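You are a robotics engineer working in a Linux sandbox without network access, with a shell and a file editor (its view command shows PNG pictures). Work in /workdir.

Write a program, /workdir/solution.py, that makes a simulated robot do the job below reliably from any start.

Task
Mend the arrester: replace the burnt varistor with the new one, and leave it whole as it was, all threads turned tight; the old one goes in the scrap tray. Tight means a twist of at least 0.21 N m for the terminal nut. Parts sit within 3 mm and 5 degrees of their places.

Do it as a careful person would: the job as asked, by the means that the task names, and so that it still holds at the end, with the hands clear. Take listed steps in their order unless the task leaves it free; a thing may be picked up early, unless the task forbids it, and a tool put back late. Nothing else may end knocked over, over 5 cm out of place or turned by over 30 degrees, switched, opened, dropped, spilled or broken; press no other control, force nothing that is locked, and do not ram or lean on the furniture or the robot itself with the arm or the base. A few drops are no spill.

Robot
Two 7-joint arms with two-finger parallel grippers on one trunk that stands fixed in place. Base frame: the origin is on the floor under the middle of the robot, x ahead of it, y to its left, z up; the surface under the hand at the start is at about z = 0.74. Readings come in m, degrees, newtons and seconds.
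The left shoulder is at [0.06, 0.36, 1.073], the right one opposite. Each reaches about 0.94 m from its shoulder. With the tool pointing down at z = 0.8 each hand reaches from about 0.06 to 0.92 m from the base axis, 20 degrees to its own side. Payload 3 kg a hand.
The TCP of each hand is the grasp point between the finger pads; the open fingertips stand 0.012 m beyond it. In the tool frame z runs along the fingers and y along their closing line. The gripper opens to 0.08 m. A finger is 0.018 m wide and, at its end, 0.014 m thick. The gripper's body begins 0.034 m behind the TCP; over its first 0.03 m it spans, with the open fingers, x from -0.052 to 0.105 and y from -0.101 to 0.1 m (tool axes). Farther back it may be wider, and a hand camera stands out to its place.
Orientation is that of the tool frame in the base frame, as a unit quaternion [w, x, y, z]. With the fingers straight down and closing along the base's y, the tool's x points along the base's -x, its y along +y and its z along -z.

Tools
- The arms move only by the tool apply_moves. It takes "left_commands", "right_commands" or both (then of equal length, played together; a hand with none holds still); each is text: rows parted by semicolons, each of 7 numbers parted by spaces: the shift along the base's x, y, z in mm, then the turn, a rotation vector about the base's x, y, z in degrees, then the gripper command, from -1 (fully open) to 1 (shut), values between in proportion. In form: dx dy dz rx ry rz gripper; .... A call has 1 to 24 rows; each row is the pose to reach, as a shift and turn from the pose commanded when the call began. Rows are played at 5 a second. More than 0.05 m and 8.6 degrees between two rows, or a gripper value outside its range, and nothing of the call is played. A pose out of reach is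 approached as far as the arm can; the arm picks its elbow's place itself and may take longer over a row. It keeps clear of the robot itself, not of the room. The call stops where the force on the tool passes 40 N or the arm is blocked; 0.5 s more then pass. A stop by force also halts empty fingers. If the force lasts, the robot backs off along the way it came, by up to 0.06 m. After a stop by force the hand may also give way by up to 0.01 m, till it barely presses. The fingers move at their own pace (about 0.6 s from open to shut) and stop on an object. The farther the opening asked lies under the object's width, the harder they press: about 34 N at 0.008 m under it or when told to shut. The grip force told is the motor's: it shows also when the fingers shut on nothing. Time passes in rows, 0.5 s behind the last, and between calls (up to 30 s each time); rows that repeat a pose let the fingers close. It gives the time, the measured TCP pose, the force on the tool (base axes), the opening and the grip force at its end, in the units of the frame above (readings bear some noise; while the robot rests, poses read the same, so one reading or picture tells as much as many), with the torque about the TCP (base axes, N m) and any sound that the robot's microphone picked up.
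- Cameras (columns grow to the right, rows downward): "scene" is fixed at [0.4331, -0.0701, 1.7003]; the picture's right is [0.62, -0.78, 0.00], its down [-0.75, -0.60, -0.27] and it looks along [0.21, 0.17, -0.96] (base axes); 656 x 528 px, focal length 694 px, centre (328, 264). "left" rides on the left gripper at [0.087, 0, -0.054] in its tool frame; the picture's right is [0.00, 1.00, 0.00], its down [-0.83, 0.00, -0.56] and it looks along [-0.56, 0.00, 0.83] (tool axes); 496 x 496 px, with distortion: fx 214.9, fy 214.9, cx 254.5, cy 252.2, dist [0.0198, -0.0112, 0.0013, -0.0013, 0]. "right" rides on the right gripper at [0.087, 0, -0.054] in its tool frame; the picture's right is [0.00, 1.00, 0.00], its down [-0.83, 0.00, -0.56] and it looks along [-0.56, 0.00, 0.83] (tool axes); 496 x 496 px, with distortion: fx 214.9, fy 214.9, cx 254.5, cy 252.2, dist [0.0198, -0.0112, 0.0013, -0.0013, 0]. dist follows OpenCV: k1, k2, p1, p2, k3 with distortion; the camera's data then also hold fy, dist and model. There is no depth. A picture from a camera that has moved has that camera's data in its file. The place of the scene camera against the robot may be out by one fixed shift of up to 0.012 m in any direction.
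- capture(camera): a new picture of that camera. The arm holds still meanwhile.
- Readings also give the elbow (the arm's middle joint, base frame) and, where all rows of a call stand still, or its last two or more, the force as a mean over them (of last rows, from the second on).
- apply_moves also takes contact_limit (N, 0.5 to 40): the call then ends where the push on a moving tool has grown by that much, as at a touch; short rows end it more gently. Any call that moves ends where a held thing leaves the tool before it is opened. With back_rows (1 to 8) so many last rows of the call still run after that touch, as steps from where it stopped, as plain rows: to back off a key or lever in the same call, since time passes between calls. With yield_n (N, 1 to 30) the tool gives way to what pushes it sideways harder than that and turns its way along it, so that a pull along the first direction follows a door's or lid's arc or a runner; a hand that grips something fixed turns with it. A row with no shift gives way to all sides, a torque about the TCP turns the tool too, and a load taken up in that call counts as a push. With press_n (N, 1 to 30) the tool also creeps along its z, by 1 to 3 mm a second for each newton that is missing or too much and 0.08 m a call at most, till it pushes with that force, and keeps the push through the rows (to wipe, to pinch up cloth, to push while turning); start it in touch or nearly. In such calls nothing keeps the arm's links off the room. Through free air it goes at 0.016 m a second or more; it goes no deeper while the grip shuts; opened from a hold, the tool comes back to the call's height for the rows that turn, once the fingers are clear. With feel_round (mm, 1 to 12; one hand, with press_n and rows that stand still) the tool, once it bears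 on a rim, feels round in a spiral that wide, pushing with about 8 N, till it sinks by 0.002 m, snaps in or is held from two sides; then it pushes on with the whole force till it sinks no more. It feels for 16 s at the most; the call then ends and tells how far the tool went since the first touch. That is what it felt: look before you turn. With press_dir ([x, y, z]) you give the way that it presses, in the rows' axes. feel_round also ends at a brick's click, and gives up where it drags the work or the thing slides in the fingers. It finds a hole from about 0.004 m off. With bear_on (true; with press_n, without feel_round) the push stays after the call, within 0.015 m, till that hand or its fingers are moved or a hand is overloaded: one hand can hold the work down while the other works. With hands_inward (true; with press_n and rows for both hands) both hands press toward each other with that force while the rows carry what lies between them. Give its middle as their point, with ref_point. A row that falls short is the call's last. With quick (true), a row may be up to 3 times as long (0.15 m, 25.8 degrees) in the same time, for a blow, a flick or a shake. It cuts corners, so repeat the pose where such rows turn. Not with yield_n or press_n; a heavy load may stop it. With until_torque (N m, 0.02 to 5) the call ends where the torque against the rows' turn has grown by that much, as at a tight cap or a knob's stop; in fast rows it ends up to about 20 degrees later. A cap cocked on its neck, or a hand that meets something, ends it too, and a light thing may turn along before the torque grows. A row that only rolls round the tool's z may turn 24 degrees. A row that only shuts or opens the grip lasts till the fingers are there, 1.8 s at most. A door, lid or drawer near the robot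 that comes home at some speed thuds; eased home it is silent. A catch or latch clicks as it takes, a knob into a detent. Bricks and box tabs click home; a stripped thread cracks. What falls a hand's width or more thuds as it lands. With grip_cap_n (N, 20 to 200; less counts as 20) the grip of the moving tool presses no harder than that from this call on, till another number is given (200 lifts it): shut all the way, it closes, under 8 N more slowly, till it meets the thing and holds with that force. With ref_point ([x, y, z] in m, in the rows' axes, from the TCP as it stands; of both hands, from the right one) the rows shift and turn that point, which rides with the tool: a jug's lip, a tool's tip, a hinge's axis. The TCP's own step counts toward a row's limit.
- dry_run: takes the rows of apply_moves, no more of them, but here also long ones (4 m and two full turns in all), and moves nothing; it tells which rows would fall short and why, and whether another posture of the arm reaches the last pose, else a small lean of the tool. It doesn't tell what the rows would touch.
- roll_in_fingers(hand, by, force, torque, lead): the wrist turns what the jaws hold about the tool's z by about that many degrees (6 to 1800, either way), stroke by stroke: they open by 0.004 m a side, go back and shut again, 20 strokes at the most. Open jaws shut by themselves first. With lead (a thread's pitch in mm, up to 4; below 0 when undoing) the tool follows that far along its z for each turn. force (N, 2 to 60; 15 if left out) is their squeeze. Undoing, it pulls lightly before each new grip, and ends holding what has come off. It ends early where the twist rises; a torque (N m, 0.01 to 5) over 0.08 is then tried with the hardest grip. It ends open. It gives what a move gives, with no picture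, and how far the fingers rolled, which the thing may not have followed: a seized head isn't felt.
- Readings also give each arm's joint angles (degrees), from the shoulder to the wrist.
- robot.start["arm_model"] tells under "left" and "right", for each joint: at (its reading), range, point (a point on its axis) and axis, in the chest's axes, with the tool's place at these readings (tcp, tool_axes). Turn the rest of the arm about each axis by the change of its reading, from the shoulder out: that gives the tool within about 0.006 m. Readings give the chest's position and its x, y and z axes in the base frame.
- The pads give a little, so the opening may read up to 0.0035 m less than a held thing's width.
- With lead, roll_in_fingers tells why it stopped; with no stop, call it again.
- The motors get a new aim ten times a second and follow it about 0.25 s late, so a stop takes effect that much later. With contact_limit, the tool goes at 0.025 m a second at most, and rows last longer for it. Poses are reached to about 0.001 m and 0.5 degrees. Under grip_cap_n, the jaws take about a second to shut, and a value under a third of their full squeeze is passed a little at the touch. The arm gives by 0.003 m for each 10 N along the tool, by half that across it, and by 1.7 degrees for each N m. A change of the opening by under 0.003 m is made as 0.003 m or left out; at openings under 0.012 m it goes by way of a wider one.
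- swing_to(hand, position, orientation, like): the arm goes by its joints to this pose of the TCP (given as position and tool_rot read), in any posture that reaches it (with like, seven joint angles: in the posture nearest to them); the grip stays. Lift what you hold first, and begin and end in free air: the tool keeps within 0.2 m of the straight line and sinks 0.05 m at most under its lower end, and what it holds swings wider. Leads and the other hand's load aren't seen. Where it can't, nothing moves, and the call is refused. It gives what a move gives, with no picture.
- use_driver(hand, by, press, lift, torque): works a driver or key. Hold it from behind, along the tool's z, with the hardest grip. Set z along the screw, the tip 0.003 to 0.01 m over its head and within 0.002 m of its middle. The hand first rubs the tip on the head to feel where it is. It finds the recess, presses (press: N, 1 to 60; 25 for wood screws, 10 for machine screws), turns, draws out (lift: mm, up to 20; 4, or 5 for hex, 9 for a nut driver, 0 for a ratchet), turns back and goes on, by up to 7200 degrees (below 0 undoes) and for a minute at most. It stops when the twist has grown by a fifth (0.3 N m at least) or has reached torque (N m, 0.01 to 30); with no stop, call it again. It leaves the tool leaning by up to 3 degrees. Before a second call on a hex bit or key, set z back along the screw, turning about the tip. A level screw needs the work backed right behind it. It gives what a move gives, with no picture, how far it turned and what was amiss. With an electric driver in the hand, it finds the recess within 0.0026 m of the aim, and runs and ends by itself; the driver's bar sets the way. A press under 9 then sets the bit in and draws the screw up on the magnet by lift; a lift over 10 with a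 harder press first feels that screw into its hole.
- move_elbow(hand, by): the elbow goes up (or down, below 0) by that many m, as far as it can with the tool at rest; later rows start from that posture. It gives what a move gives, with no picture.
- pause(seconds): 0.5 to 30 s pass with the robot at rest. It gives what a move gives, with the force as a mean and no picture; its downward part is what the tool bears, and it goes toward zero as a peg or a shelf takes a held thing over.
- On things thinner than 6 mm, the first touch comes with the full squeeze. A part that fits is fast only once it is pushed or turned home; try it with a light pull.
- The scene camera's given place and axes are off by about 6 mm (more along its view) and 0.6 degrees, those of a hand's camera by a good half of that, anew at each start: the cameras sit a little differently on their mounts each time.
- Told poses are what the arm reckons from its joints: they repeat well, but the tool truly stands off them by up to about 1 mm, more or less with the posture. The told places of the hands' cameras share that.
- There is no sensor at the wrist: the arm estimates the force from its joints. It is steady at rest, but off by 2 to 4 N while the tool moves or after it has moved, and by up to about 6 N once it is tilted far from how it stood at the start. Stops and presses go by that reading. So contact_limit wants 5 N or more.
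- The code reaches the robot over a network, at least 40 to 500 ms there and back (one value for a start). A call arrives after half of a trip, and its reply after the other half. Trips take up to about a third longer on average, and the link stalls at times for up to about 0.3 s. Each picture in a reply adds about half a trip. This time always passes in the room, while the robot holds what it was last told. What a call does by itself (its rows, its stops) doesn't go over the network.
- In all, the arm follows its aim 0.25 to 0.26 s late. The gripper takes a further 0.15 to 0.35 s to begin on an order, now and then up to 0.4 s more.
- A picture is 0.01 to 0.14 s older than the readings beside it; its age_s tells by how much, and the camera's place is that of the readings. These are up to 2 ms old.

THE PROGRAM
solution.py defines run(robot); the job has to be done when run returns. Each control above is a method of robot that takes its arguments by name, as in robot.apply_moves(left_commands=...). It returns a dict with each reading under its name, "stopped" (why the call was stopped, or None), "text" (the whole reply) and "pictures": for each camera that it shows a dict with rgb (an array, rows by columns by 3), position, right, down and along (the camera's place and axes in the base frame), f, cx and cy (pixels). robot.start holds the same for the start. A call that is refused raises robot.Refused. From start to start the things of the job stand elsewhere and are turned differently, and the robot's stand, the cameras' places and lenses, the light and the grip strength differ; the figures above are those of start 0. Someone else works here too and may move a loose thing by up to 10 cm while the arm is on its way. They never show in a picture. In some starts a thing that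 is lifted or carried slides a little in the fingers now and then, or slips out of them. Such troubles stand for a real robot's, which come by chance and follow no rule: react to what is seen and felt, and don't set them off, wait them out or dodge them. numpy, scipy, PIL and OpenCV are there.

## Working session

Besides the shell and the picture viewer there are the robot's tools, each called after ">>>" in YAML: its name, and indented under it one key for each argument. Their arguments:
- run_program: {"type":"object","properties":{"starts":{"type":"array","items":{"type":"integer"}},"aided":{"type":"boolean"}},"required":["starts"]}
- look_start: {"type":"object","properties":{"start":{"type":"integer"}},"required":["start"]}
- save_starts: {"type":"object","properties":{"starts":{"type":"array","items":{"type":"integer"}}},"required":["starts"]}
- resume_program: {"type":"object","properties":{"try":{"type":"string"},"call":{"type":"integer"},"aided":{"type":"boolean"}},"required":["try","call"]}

Start 0 reads:
t: 0.0
left_position: [0.5336, 0.2287, 1.1237]
left_tool_rot: [0.0, 0.0, 1.0, 0.0]
left_contact_force: [0.1, 0.1, 0.0]
left_moment: [-0.01, 0.0, -0.01]
left_finger_gap: 0.0801
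left_gripper_force: 0.1
left_joint angles: [9.2, -11.8, 5.9, 123.8, 1.3, 67.9, 14.4]
left_elbow: [0.075, 0.349, 1.3992]
right_position: [0.6486, -0.2549, 1.0782]
right_tool_rot: [0.001, 0.0, 1.0, 0.0]
right_contact_force: [0.0, 0.0, 0.0]
right_moment: [0.0, -0.01, 0.0]
right_finger_gap: 0.0801
right_gripper_force: 0.2
right_joint angles: [5.2, 8.3, 5.2, 106.9, -0.9, 64.7, 10.7]
right_elbow: [0.186, -0.3409, 1.374]
chest position: [0.0, 0.0, 1.073]
chest axes: [[1.0, -0.0004, 0.0], [0.0004, 1.0, 0.0], [0.0, 0.0, 1.0]]
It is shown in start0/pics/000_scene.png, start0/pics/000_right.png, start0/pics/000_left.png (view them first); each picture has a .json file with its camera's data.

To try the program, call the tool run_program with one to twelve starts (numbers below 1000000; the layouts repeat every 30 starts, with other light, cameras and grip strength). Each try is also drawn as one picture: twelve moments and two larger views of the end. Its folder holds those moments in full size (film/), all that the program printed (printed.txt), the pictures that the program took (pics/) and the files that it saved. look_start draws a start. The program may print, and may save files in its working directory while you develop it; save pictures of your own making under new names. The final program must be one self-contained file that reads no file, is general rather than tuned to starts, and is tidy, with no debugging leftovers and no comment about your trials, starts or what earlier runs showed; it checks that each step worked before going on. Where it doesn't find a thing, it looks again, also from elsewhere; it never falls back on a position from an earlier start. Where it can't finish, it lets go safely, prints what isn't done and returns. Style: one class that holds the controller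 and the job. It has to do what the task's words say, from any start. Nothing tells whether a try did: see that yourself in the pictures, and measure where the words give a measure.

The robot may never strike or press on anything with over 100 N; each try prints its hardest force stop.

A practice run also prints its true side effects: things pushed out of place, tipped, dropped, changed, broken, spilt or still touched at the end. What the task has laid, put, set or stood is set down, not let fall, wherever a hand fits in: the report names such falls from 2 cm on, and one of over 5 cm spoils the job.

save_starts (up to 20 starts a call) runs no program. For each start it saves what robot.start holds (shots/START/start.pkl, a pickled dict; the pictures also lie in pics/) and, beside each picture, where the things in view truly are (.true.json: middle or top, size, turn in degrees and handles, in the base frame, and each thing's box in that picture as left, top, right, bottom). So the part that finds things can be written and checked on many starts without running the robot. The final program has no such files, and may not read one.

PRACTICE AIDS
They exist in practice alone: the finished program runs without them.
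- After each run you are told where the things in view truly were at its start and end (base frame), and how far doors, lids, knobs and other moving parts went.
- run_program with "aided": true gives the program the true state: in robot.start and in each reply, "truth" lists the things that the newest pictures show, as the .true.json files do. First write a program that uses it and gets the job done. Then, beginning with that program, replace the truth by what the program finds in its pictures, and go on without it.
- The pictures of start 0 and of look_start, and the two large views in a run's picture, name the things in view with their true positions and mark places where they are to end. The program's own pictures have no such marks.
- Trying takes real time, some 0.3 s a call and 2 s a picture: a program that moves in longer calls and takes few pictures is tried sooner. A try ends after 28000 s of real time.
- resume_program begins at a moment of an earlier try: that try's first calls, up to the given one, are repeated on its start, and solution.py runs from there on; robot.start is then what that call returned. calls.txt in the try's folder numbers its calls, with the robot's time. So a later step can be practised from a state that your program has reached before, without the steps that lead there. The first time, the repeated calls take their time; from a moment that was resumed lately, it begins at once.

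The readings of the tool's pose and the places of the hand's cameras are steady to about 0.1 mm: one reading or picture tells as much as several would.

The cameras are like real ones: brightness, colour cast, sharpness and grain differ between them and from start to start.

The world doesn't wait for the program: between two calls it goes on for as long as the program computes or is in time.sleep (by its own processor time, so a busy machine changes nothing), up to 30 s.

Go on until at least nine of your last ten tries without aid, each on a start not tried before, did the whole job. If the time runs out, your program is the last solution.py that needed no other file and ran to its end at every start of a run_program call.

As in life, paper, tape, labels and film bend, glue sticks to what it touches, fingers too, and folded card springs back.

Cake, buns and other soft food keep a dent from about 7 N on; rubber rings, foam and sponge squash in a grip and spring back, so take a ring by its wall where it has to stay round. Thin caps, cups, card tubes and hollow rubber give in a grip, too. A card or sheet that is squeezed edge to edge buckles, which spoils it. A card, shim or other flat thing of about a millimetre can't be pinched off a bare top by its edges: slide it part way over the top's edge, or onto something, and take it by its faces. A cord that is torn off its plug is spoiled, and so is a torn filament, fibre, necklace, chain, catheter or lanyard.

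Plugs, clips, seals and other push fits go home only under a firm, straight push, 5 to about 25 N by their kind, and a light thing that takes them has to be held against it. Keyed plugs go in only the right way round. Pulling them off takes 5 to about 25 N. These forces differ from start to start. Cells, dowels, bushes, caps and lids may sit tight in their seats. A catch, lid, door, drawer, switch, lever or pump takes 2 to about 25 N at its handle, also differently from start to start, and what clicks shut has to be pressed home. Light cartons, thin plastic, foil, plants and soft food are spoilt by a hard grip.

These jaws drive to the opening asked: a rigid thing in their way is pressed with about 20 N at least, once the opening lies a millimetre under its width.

```bash
cd /workdir && ls -laR . | head -50 && cat start0/pics/*.json
```

```text
.:
total 16
drwxr-xr-x  4 agent agent 4096 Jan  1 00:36 .
drwxr-xr-x 22 root  root  4096 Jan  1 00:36 ..
drwxr-xr-x  2 agent agent 4096 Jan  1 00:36 pics
drwxr-xr-x  3 agent agent 4096 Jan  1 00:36 start0

./pics:
total 8
drwxr-xr-x 2 agent agent 4096 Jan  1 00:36 .
drwxr-xr-x 4 agent agent 4096 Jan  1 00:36 ..

./start0:
total 12
drwxr-xr-x 3 agent agent 4096 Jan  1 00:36 .
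drwxr-xr-x 4 agent agent 4096 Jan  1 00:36 ..
drwxr-xr-x 2 agent agent 4096 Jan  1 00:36 pics

./start0/pics:
total 1224
drwxr-xr-x 2 agent agent   4096 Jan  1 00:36 .
drwxr-xr-x 3 agent agent   4096 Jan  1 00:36 ..
-rw-r--r-- 1 agent agent    275 Jan  1  1970 000_left.json
-rw-r--r-- 1 agent agent 369628 Jan  1  1970 000_left.png
-rw-r--r-- 1 agent agent    274 Jan  1  1970 000_right.json
-rw-r--r-- 1 agent agent 320303 Jan  1  1970 000_right.png
-rw-r--r-- 1 agent agent    199 Jan  1  1970 000_scene.json
-rw-r--r-- 1 agent agent 533795 Jan  1  1970 000_scene.png
{"position": [0.4469, 0.2307, 1.1765], "right": [0.0005, 1.0, -0.0007], "down": [0.8276, 0.0001, 0.5612], "along": [0.5612, -0.0009, -0.8276], "f": 214.9, "cx": 254.5, "cy": 252.2, "fy": 214.9, "dist": [0.0198, -0.0112, 0.0013, -0.0013, 0], "model": "radial", "age_s": 0.047}{"position": [0.5608, -0.2555, 1.1308], "right": [0.0002, 1.0, -0.002], "down": [0.8267, 0.001, 0.5626], "along": [0.5626, -0.0018, -0.8267], "f": 214.9, "cx": 254.5, "cy": 252.2, "fy": 214.9, "dist": [0.0198, -0.0112, 0.0013, -0.0013, 0], "model": "radial", "age_s": 0.043}{"position": [0.4331, -0.0701, 1.7003], "right": [0.6249, -0.7807, 0.0], "down": [-0.7515, -0.6015, -0.2711], "along": [0.2117, 0.1694, -0.9625], "f": 693.8, "cx": 328.0, "cy": 264.0, "age_s": 0.043}
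```

View /workdir/start0/pics/000_scene.png

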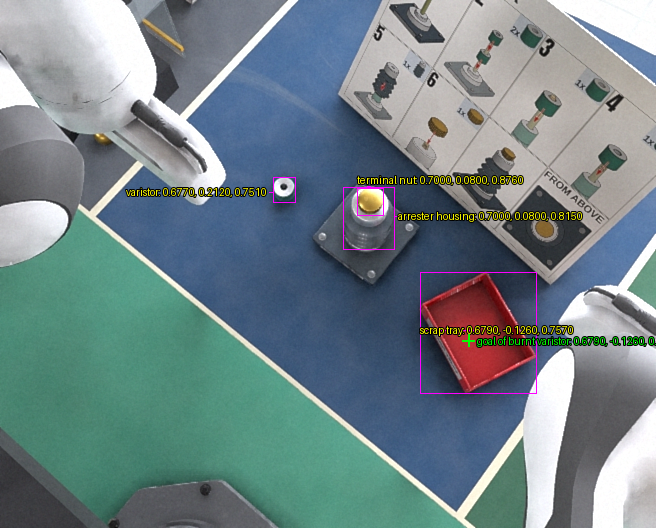

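View /workdir/start0/pics/000_right.png

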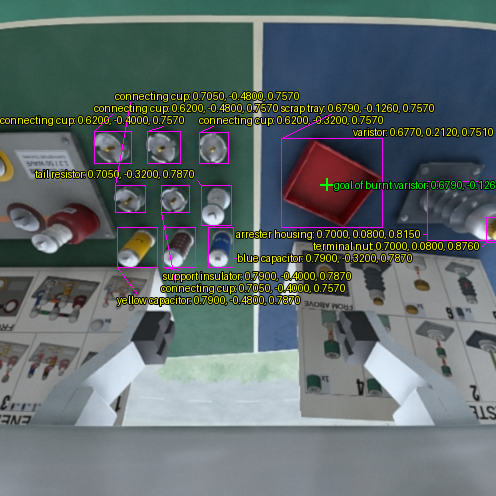

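View /workdir/start0/pics/000_left.png

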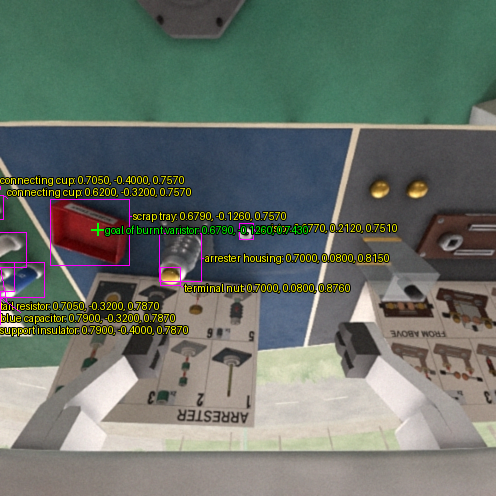

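>>> save_starts:
  starts: [0,1,2,3,4,5,6,7,8,9,10,11,12,13,14,15,16,17,18,19]

```text
shots/0: start.pkl, pics/000_scene.true.json, pics/000_right.true.json, pics/000_left.true.json
shots/1: start.pkl, pics/000_scene.true.json, pics/000_right.true.json, pics/000_left.true.json
shots/2: start.pkl, pics/000_scene.true.json, pics/000_right.true.json, pics/000_left.true.json
shots/3: start.pkl, pics/000_scene.true.json, pics/000_right.true.json, pics/000_left.true.json
shots/4: start.pkl, pics/000_scene.true.json, pics/000_right.true.json, pics/000_left.true.json
shots/5: start.pkl, pics/000_scene.true.json, pics/000_right.true.json, pics/000_left.true.json
shots/6: start.pkl, pics/000_scene.true.json, pics/000_right.true.json, pics/000_left.true.json
shots/7: start.pkl, pics/000_scene.true.json, pics/000_right.true.json, pics/000_left.true.json
shots/8: start.pkl, pics/000_scene.true.json, pics/000_right.true.json, pics/000_left.true.json
shots/9: start.pkl, pics/000_scene.true.json, pics/000_right.true.json, pics/000_left.true.json
shots/10: start.pkl, pics/000_scene.true.json, pics/000_right.true.json, pics/000_left.true.json
shots/11: start.pkl, pics/000_scene.true.json, pics/000_right.true.json, pics/000_left.true.json
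shots/12: start.pkl, pics/000_scene.true.json, pics/000_right.true.json, pics/000_left.true.json
shots/13: start.pkl, pics/000_scene.true.json, pics/000_right.true.json, pics/000_left.true.json
shots/14: start.pkl, pics/000_scene.true.json, pics/000_right.true.json, pics/000_left.true.json
shots/15: start.pkl, pics/000_scene.true.json, pics/000_right.true.json, pics/000_left.true.json
shots/16: start.pkl, pics/000_scene.true.json, pics/000_right.true.json, pics/000_left.true.json
shots/17: start.pkl, pics/000_scene.true.json, pics/000_right.true.json, pics/000_left.true.json
shots/18: start.pkl, pics/000_scene.true.json, pics/000_right.true.json, pics/000_left.true.json
shots/19: start.pkl, pics/000_scene.true.json, pics/000_right.true.json, pics/000_left.true.json
```

```bash
cd /workdir && ls -R shots/0 && cat shots/0/pics/000_scene.true.json && python3 -c "
import pickle
d=pickle.load(open('shots/0/start.pkl','rb'))
for k,v in d.items():
    if k=='pictures':
        for c,p in v.items(): print(c,{a:(b.shape if a=='rgb' else b) for a,b in p.items()})
    else: print(k,v)
"; nproc; python3 -c "import cv2,scipy,numpy;print(cv2.__version__,scipy.__version__,numpy.__version__)"; pip list 2>/dev/null
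```

```text
shots/0:
pics
start.pkl

shots/0/pics:
000_left.json
000_left.png
000_left.true.json
000_right.json
000_right.png
000_right.true.json
000_scene.json
000_scene.png
000_scene.true.json
{"time_s": 0.0, "things": [{"name": "varistor", "centre": [0.677, 0.212, 0.751], "size": [0.03, 0.03, 0.022], "yaw": 163.0, "tilt": 0, "foot_top_z": [0.74, 0.762], "box": [273, 177, 295, 202]}, {"name": "arrester housing", "centre": [0.7, 0.08, 0.815], "size": [0.066, 0.066, 0.103], "yaw": -90.0, "tilt": 0, "foot_top_z": [0.764, 0.867], "box": [343, 187, 394, 249]}, {"name": "terminal nut", "centre": [0.7, 0.08, 0.876], "size": [0.032, 0.032, 0.018], "yaw": -90.0, "tilt": 0, "foot_top_z": [0.867, 0.885], "box": [357, 188, 383, 215]}, {"name": "scrap tray", "top": [0.679, -0.126, 0.743], "size": [0.12, 0.09], "yaw": -114.0}, {"name": "tail resistor", "centre": [0.705, -0.32, 0.787], "size": [0.04, 0.04, 0.094], "yaw": -75.0, "tilt": 0, "foot_top_z": [0.74, 0.834]}, {"name": "blue capacitor", "centre": [0.79, -0.32, 0.787], "size": [0.04, 0.04, 0.094], "yaw": -102.0, "tilt": 0, "foot_top_z": [0.74, 0.834]}, {"name": "connecting cup", "centre": [0.62, -0.32, 0.757], "size": [0.042, 0.042, 0.034], "yaw": -98.0, "tilt": 0, "foot_top_z": [0.74, 0.774]}, {"name": "scrap tray", "centre": [0.679, -0.126, 0.757], "size": [0.13, 0.1, 0.035], "yaw": -114.0, "tilt": 0, "foot_top_z": [0.74, 0.775], "box": [420, 272, 536, 393]}, {"name": "support insulator", "centre": [0.79, -0.4, 0.787], "size": [0.04, 0.04, 0.094], "yaw": -82.0, "tilt": 0, "foot_top_z": [0.74, 0.834]}, {"name": "connecting cup", "centre": [0.62, -0.4, 0.757], "size": [0.042, 0.042, 0.034], "yaw": -70.0, "tilt": 0, "foot_top_z": [0.74, 0.774]}, {"name": "connecting cup", "centre": [0.705, -0.4, 0.757], "size": [0.042, 0.042,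 0.034], "yaw": -105.0, "tilt": 0, "foot_top_z": [0.74, 0.774]}, {"name": "yellow capacitor", "centre": [0.79, -0.48, 0.787], "size": [0.04, 0.04, 0.094], "yaw": -95.0, "tilt": 0, "foot_top_z": [0.74, 0.834]}, {"name": "connecting cup", "centre": [0.62, -0.48, 0.757], "size": [0.042, 0.042, 0.034], "yaw": -90.0, "tilt": 0, "foot_top_z": [0.74, 0.774]}, {"name": "connecting cup", "centre": [0.705, -0.48, 0.757], "size": [0.042, 0.042, 0.034], "yaw": -80.0, "tilt": 0, "foot_top_z": [0.74, 0.774]}]}stopped None
text t: 0.0
left_position: [0.5336, 0.2287, 1.1237]
left_tool_rot: [0.0, 0.0, 1.0, 0.0]
left_contact_force: [0.1, 0.1, 0.0]
left_moment: [-0.01, 0.0, -0.01]
left_finger_gap: 0.0801
left_gripper_force: 0.1
left_joint angles: [9.2, -11.8, 5.9, 123.8, 1.3, 67.9, 14.4]
left_elbow: [0.075, 0.349, 1.3992]
right_position: [0.6486, -0.2549, 1.0782]
right_tool_rot: [0.001, 0.0, 1.0, 0.0]
right_contact_force: [0.0, 0.0, 0.0]
right_moment: [0.0, -0.01, 0.0]
right_finger_gap: 0.0801
right_gripper_force: 0.2
right_joint angles: [5.2, 8.3, 5.2, 106.9, -0.9, 64.7, 10.7]
right_elbow: [0.186, -0.3409, 1.374]
chest position: [0.0, 0.0, 1.073]
chest axes: [[1.0, -0.0004, 0.0], [0.0004, 1.0, 0.0], [0.0, 0.0, 1.0]]
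t 0.0
left_position [0.5336, 0.2287, 1.1237]
left_tool_rot [0.0, 0.0, 1.0, 0.0]
left_contact_force [0.1, 0.1, 0.0]
left_moment [-0.01, 0.0, -0.01]
left_finger_gap 0.0801
left_gripper_force 0.1
left_joint angles [9.2, -11.8, 5.9, 123.8, 1.3, 67.9, 14.4]
left_elbow [0.075, 0.349, 1.3992]
right_position [0.6486, -0.2549, 1.0782]
right_tool_rot [0.001, 0.0, 1.0, 0.0]
right_contact_force [0.0, 0.0, 0.0]
right_moment [0.0, -0.01, 0.0]
right_finger_gap 0.0801
right_gripper_force 0.2
right_joint angles [5.2, 8.3, 5.2, 106.9, -0.9, 64.7, 10.7]
right_elbow [0.186, -0.3409, 1.374]
chest position [0.0, 0.0, 1.073]
chest axes [[1.0, -0.0004, 0.0], [0.0004, 1.0, 0.0], [0.0, 0.0, 1.0]]
scene {'position': array([ 0.4331, -0.0701,  1.7003]), 'right': array([ 0.6249, -0.7807,  0.    ]), 'down': array([-0.7515, -0.6015, -0.2711]), 'along': array([ 0.2117,  0.1694, -0.9625]), 'f': 693.8, 'cx': 328.0, 'cy': 264.0, 'age_s': 0.043, 'rgb': (528, 656, 3)}
right {'position': array([ 0.5608, -0.2555,  1.1308]), 'right': array([ 2.e-04,  1.e+00, -2.e-03]), 'down': array([0.8267, 0.001 , 0.5626]), 'along': array([ 0.5626, -0.0018, -0.8267]), 'f': 214.9, 'cx': 254.5, 'cy': 252.2, 'fy': 214.9, 'dist': array([ 0.0198, -0.0112,  0.0013, -0.0013,  0.    ]), 'model': 'radial', 'age_s': 0.043, 'rgb': (496, 496, 3)}
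left {'position': array([0.4469, 0.2307, 1.1765]), 'right': array([ 5.e-04,  1.e+00, -7.e-04]), 'down': array([8.276e-01, 1.000e-04, 5.612e-01]), 'along': array([ 0.5612, -0.0009, -0.8276]), 'f': 214.9, 'cx': 254.5, 'cy': 252.2, 'fy': 214.9, 'dist': array([ 0.0198, -0.0112,  0.0013, -0.0013,  0.    ]), 'model': 'radial', 'age_s': 0.047, 'rgb': (496, 496, 3)}
arm_model {'left': {'at': [9.19, -11.75, 5.88, 123.84, 1.28, 67.89, 14.44], 'range': [[-164.0, 164.0], [-99.0, 99.0], [-164.0, 164.0], [6.0, 174.0], [-164.0, 164.0], [-33.0, 179.0], [-209.0, 119.0]], 'point': [[0.06, 0.36, 0.0], [0.06, 0.36, 0.0], [-0.0035, 0.3703, 0.3094], [0.0744, 0.3491, 0.3261], [0.4485, 0.2508, 0.2578], [0.4485, 0.2508, 0.2578], [0.5337, 0.2288, 0.1507]], 'axis': [[0.0, 0.0, -1.0], [0.1596, 0.9872, 0.0], [0.2011, -0.0325, -0.979], [0.2578, 0.966, 0.0209], [-0.897, 0.2312, 0.3768], [0.2497, 0.9683, 0.0001], [0.0004, -0.0002, 1.0]], 'slides': [False, False, False, False, False, False, False], 'tcp': [0.5336, 0.2288, 0.0507], 'tool_axes': [[-1.0, 0.0004, 0.0004], [0.0004, 1.0, 0.0002], [-0.0004, 0.0002, -1.0]]}, 'right': {'at': [5.23, 8.29, 5.2, 106.95, -0.89, 64.73, 10.75], 'range': [[-164.0, 164.0], [-99.0, 99.0], [-164.0, 164.0], [6.0, 174.0], [-164.0, 164.0], [-33.0, 179.0], [-209.0, 119.0]], 'point': [[0.06, -0.36, 0.0], [0.06, -0.36, 0.0], [0.1054, -0.3558, 0.3127], [0.1857, -0.341, 0.3009], [0.5618, -0.2709, 0.212], [0.5618, -0.2709, 0.212], [0.6484, -0.2545, 0.1051]], 'axis': [[0.0, 0.0, 1.0], [-0.0912, 0.9958, 0.0], [0.1436, 0.0131, 0.9896], [-0.1802, 0.9835, 0.0131], [0.889, 0.1685, -0.4258], [-0.1868, 0.9824, -0.001], [0.0014, -0.0008, -1.0]], 'slides': [False, False, False, False, False, False, False], 'tcp': [0.6485, -0.2546, 0.0051], 'tool_axes': [[-1.0, -0.0003, -0.0014], [-0.0003, 1.0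, -0.0008], [0.0014, -0.0008, -1.0]]}}
2
4.12.0 1.16.1 2.3.5
```

>>> save_starts:
  starts: [20,21,22,23,24,25,26,27,28,29]

```text
shots/20: start.pkl, pics/000_scene.true.json, pics/000_right.true.json, pics/000_left.true.json
shots/21: start.pkl, pics/000_scene.true.json, pics/000_right.true.json, pics/000_left.true.json
shots/22: start.pkl, pics/000_scene.true.json, pics/000_right.true.json, pics/000_left.true.json
shots/23: start.pkl, pics/000_scene.true.json, pics/000_right.true.json, pics/000_left.true.json
shots/24: start.pkl, pics/000_scene.true.json, pics/000_right.true.json, pics/000_left.true.json
shots/25: start.pkl, pics/000_scene.true.json, pics/000_right.true.json, pics/000_left.true.json
shots/26: start.pkl, pics/000_scene.true.json, pics/000_right.true.json, pics/000_left.true.json
shots/27: start.pkl, pics/000_scene.true.json, pics/000_right.true.json, pics/000_left.true.json
shots/28: start.pkl, pics/000_scene.true.json, pics/000_right.true.json, pics/000_left.true.json
shots/29: start.pkl, pics/000_scene.true.json, pics/000_right.true.json, pics/000_left.true.json
```

```bash
cd /workdir && mkdir -p v && cat > tools.py <<'E'
import pickle, json, numpy as np, cv2
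def load(s): return pickle.load(open(f'/workdir/shots/{s}/start.pkl','rb'))
def truth(s):
    out=[]
    for c in ['scene','left','right']:
        out+=json.load(open(f'/workdir/shots/{s}/pics/000_{c}.true.json'))['things']
    return out
def save(p,rgb): cv2.imwrite(p,np.ascontiguousarray(rgb[...,::-1]))
def grid(ims,n):
    h=max(i.shape[0] for i in ims); w=max(i.shape[1] for i in ims)
    rows=(len(ims)+n-1)//n
    G=np.zeros((rows*h,n*w,3),np.uint8)
    for k,i in enumerate(ims): G[k//n*h:k//n*h+i.shape[0],k%n*w:k%n*w+i.shape[1]]=i
    return G
E
python3 -c "
from tools import *
for s in range(30):
    T={}
    for t in truth(s):
        if 'centre' in t and any(k in t['name'] for k in ['varistor','arrester','terminal','scrap','spacer','washer']): T.setdefault(t['name'],t)
    d=load(s)
    print(s,' | '.join(f\"{n} {t['centre']} {t['yaw']}\" + (f\" {t['size']}\" if n!='scrap tray' else '') for n,t in T.items()))
ims=[]
for s in range(12):
    im=load(s)['pictures']['scene']['rgb'].copy(); cv2.putText(im,str(s),(10,40),0,1.2,(255,255,0),2); ims.append(cv2.resize(im,None,fx=.75,fy=.75,interpolation=cv2.INTER_AREA))
save('v/g0.png',grid(ims,4))
"
```

```text
0 varistor [0.677, 0.212, 0.751] 163.0 [0.03, 0.03, 0.022] | arrester housing [0.7, 0.08, 0.815] -90.0 [0.066, 0.066, 0.103] | terminal nut [0.7, 0.08, 0.876] -90.0 [0.032, 0.032, 0.018] | scrap tray [0.679, -0.126, 0.757] -114.0
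1 varistor [0.77, 0.05, 0.751] -35.0 [0.03, 0.03, 0.022] | arrester housing [0.7, -0.02, 0.815] -90.0 [0.066, 0.066, 0.103] | terminal nut [0.7, -0.02, 0.876] -90.0 [0.032, 0.032, 0.018]
2 varistor [0.697, 0.149, 0.751] 82.0 [0.03, 0.03, 0.022] | arrester housing [0.65, -0.07, 0.815] -90.0 [0.066, 0.066, 0.103] | terminal nut [0.65, -0.07, 0.876] -90.0 [0.032, 0.032, 0.018] | scrap tray [0.547, -0.223, 0.757] -97.0
3 varistor [0.585, 0.133, 0.751] 119.0 [0.03, 0.03, 0.022] | arrester housing [0.7, 0.18, 0.815] -90.0 [0.066, 0.066, 0.103] | terminal nut [0.7, 0.18, 0.876] -90.0 [0.032, 0.032, 0.018] | scrap tray [0.699, -0.037, 0.757] -79.0
4 varistor [0.643, 0.128, 0.751] 102.0 [0.03, 0.03, 0.022] | arrester housing [0.6, -0.02, 0.815] -90.0 [0.066, 0.066, 0.103] | terminal nut [0.6, -0.02, 0.876] -90.0 [0.032, 0.032, 0.018] | scrap tray [0.565, -0.225, 0.757] -82.0
5 varistor [0.725, 0.24, 0.751] -155.0 [0.03, 0.03, 0.022] | arrester housing [0.7, 0.13, 0.815] -90.0 [0.066, 0.066, 0.103] | terminal nut [0.7, 0.13, 0.876] -90.0 [0.032, 0.032, 0.018] | scrap tray [0.651, -0.088, 0.757] -99.0
6 varistor [0.471, 0.041, 0.751] -76.0 [0.03, 0.03, 0.022] | arrester housing [0.55, 0.03, 0.815] -90.0 [0.066, 0.066, 0.103] | terminal nut [0.55, 0.03, 0.876] -90.0 [0.032, 0.032, 0.018] | scrap tray [0.593, -0.141, 0.757] -99.0
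7 varistor [0.551, 0.124, 0.751] -71.0 [0.03, 0.03, 0.022] | arrester housing [0.5, -0.02, 0.815] -90.0 [0.066, 0.066, 0.103] | terminal nut [0.5, -0.02, 0.876] -90.0 [0.032, 0.032, 0.018] | scrap tray [0.423, -0.168, 0.757] -104.0
8 varistor [0.541, 0.219, 0.751] 78.0 [0.03, 0.03, 0.022] | arrester housing [0.65, 0.13, 0.815] -90.0 [0.066, 0.066, 0.103] | terminal nut [0.65, 0.13, 0.876] -90.0 [0.032, 0.032, 0.018] | scrap tray [0.673, -0.061, 0.757] -104.0
9 varistor [0.771, 0.118, 0.751] 4.0 [0.03, 0.03, 0.022] | arrester housing [0.7, -0.02, 0.815] -90.0 [0.066, 0.066, 0.103] | terminal nut [0.7, -0.02, 0.876] -90.0 [0.032, 0.032, 0.018] | scrap tray [0.695, -0.207, 0.757] -72.0
10 varistor [0.538, 0.207, 0.751] -99.0 [0.03, 0.03, 0.022] | arrester housing [0.7, 0.13, 0.815] -90.0 [0.066, 0.066, 0.103] | terminal nut [0.7, 0.13, 0.876] -90.0 [0.032, 0.032, 0.018] | scrap tray [0.621, -0.087, 0.757] -95.0
11 varistor [0.608, 0.146, 0.751] 50.0 [0.03, 0.03, 0.022] | arrester housing [0.65, 0.03, 0.815] -90.0 [0.066, 0.066, 0.103] | terminal nut [0.65, 0.03, 0.876] -90.0 [0.032, 0.032, 0.018] | scrap tray [0.599, -0.157, 0.757] -121.0
12 varistor [0.598, 0.093, 0.751] -71.0 [0.03, 0.03, 0.022] | arrester housing [0.7, 0.03, 0.815] -90.0 [0.066, 0.066, 0.103] | terminal nut [0.7, 0.03, 0.876] -90.0 [0.032, 0.032, 0.018] | scrap tray [0.669, -0.147, 0.757] -92.0
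13 varistor [0.749, 0.141, 0.751] -54.0 [0.03, 0.03, 0.022] | arrester housing [0.7, 0.03, 0.815] -90.0 [0.066, 0.066, 0.103] | terminal nut [0.7, 0.03, 0.876] -90.0 [0.032, 0.032, 0.018]
14 varistor [0.401, 0.118, 0.751] -7.0 [0.03, 0.03, 0.022] | arrester housing [0.5, 0.18, 0.815] -90.0 [0.066, 0.066, 0.103] | terminal nut [0.5, 0.18, 0.876] -90.0 [0.032, 0.032, 0.018] | scrap tray [0.51, -0.044, 0.757] -82.0
15 varistor [0.557, 0.109, 0.751] 43.0 [0.03, 0.03, 0.022] | arrester housing [0.65, 0.08, 0.815] -90.0 [0.066, 0.066, 0.103] | terminal nut [0.65, 0.08, 0.876] -90.0 [0.032, 0.032, 0.018] | scrap tray [0.595, -0.098, 0.757] -124.0
16 varistor [0.411, 0.021, 0.751] -23.0 [0.03, 0.03, 0.022] | arrester housing [0.45, 0.13, 0.815] -90.0 [0.066, 0.066, 0.103] | terminal nut [0.45, 0.13, 0.876] -90.0 [0.032, 0.032, 0.018] | scrap tray [0.502, -0.042, 0.757] -94.0
17 varistor [0.561, 0.141, 0.751] 104.0 [0.03, 0.03, 0.022] | arrester housing [0.55, 0.03, 0.815] -90.0 [0.066, 0.066, 0.103] | terminal nut [0.55, 0.03, 0.876] -90.0 [0.032, 0.032, 0.018] | scrap tray [0.562, -0.127, 0.757] -115.0
18 varistor [0.555, 0.153, 0.751] 146.0 [0.03, 0.03, 0.022] | arrester housing [0.6, 0.03, 0.815] -90.0 [0.066, 0.066, 0.103] | terminal nut [0.6, 0.03, 0.876] -90.0 [0.032, 0.032, 0.018] | scrap tray [0.499, -0.14, 0.757] -91.0
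19 varistor [0.625, 0.23, 0.751] 62.0 [0.03, 0.03, 0.022] | arrester housing [0.6, 0.08, 0.815] -90.0 [0.066, 0.066, 0.103] | terminal nut [0.6, 0.08, 0.876] -90.0 [0.032, 0.032, 0.018] | scrap tray [0.638, -0.08, 0.757] -107.0
20 varistor [0.703, -0.022, 0.751] -53.0 [0.03, 0.03, 0.022] | arrester housing [0.65, 0.08, 0.815] -90.0 [0.066, 0.066, 0.103] | terminal nut [0.65, 0.08, 0.876] -90.0 [0.032, 0.032, 0.018] | scrap tray [0.554, -0.093, 0.757] -95.0
21 varistor [0.72, 0.32, 0.751] 27.0 [0.03, 0.03, 0.022] | arrester housing [0.7, 0.18, 0.815] -90.0 [0.066, 0.066, 0.103] | terminal nut [0.7, 0.18, 0.876] -90.0 [0.032, 0.032, 0.018] | scrap tray [0.606, 0.008, 0.757] -78.0
22 varistor [0.597, 0.183, 0.751] -111.0 [0.03, 0.03, 0.022] | arrester housing [0.7, 0.18, 0.815] -90.0 [0.066, 0.066, 0.103] | terminal nut [0.7, 0.18, 0.876] -90.0 [0.032, 0.032, 0.018] | scrap tray [0.667, -0.008, 0.757] -87.0
23 varistor [0.389, 0.164, 0.751] 28.0 [0.03, 0.03, 0.022] | arrester housing [0.5, -0.02, 0.815] -90.0 [0.066, 0.066, 0.103] | terminal nut [0.5, -0.02, 0.876] -90.0 [0.032, 0.032, 0.018] | scrap tray [0.471, -0.184, 0.757] -82.0
24 varistor [0.702, 0.223, 0.751] -19.0 [0.03, 0.03, 0.022] | arrester housing [0.65, 0.13, 0.815] -90.0 [0.066, 0.066, 0.103] | terminal nut [0.65, 0.13, 0.876] -90.0 [0.032, 0.032, 0.018] | scrap tray [0.602, -0.066, 0.757] -109.0
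25 varistor [0.643, 0.215, 0.751] -82.0 [0.03, 0.03, 0.022] | arrester housing [0.65, 0.03, 0.815] -90.0 [0.066, 0.066, 0.103] | terminal nut [0.65, 0.03, 0.876] -90.0 [0.032, 0.032, 0.018] | scrap tray [0.593, -0.203, 0.757] -101.0
26 varistor [0.657, 0.181, 0.751] -7.0 [0.03, 0.03, 0.022] | arrester housing [0.6, 0.08, 0.815] -90.0 [0.066, 0.066, 0.103] | terminal nut [0.6, 0.08, 0.876] -90.0 [0.032, 0.032, 0.018] | scrap tray [0.527, -0.101, 0.757] -105.0
27 varistor [0.64, 0.219, 0.751] -147.0 [0.03, 0.03, 0.022] | arrester housing [0.55, 0.13, 0.815] -90.0 [0.066, 0.066, 0.103] | terminal nut [0.55, 0.13, 0.876] -90.0 [0.032, 0.032, 0.018] | scrap tray [0.474, -0.033, 0.757] -84.0
28 varistor [0.677, 0.198, 0.751] 4.0 [0.03, 0.03, 0.022] | arrester housing [0.6, 0.13, 0.815] -90.0 [0.066, 0.066, 0.103] | terminal nut [0.6, 0.13, 0.876] -90.0 [0.032, 0.032, 0.018] | scrap tray [0.513, -0.075, 0.757] -81.0
29 varistor [0.588, 0.227, 0.751] 81.0 [0.03, 0.03, 0.022] | arrester housing [0.55, 0.03, 0.815] -90.0 [0.066, 0.066, 0.103] | terminal nut [0.55, 0.03, 0.876] -90.0 [0.032, 0.032, 0.018] | scrap tray [0.502, -0.161, 0.757] -84.0
```

View /workdir/v/g0.png

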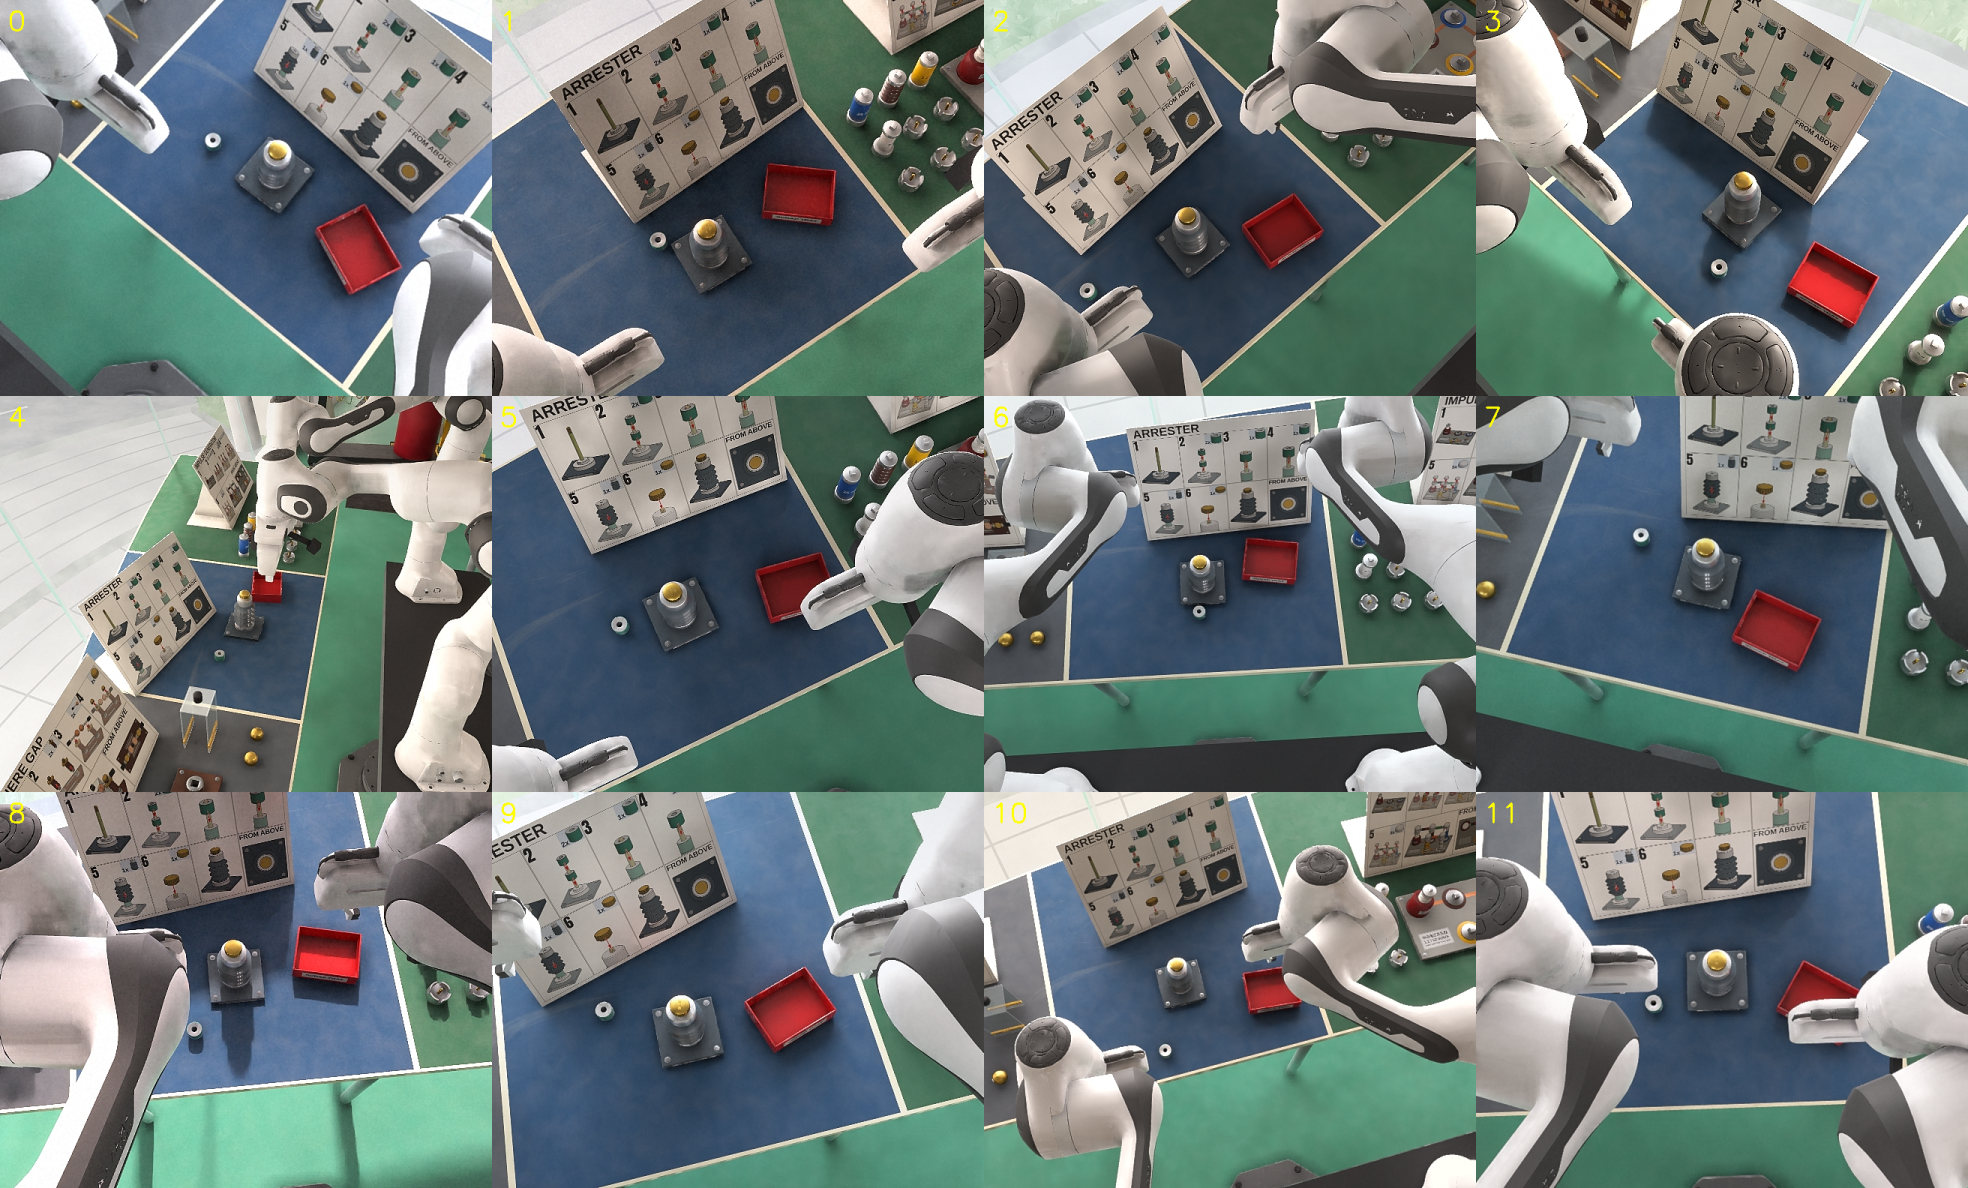

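```bash
cd /workdir && python3 -c "
from tools import *
a=load(1)['pictures']['scene']['rgb'][0:400,60:480]
b=load(3)['pictures']['scene']['rgb'][0:400,200:620]
save('v/board.png',grid([cv2.resize(x,None,fx=2.3,fy=2.3,interpolation=cv2.INTER_CUBIC) for x in (a,b)],2))
ims=[]
for s in range(12,30):
    im=load(s)['pictures']['scene']['rgb'].copy(); cv2.putText(im,str(s),(10,40),0,1.2,(255,255,0),2); ims.append(cv2.resize(im,None,fx=.6,fy=.6,interpolation=cv2.INTER_AREA))
save('v/g1.png',grid(ims,5))
"
```

```text
(no output)
```

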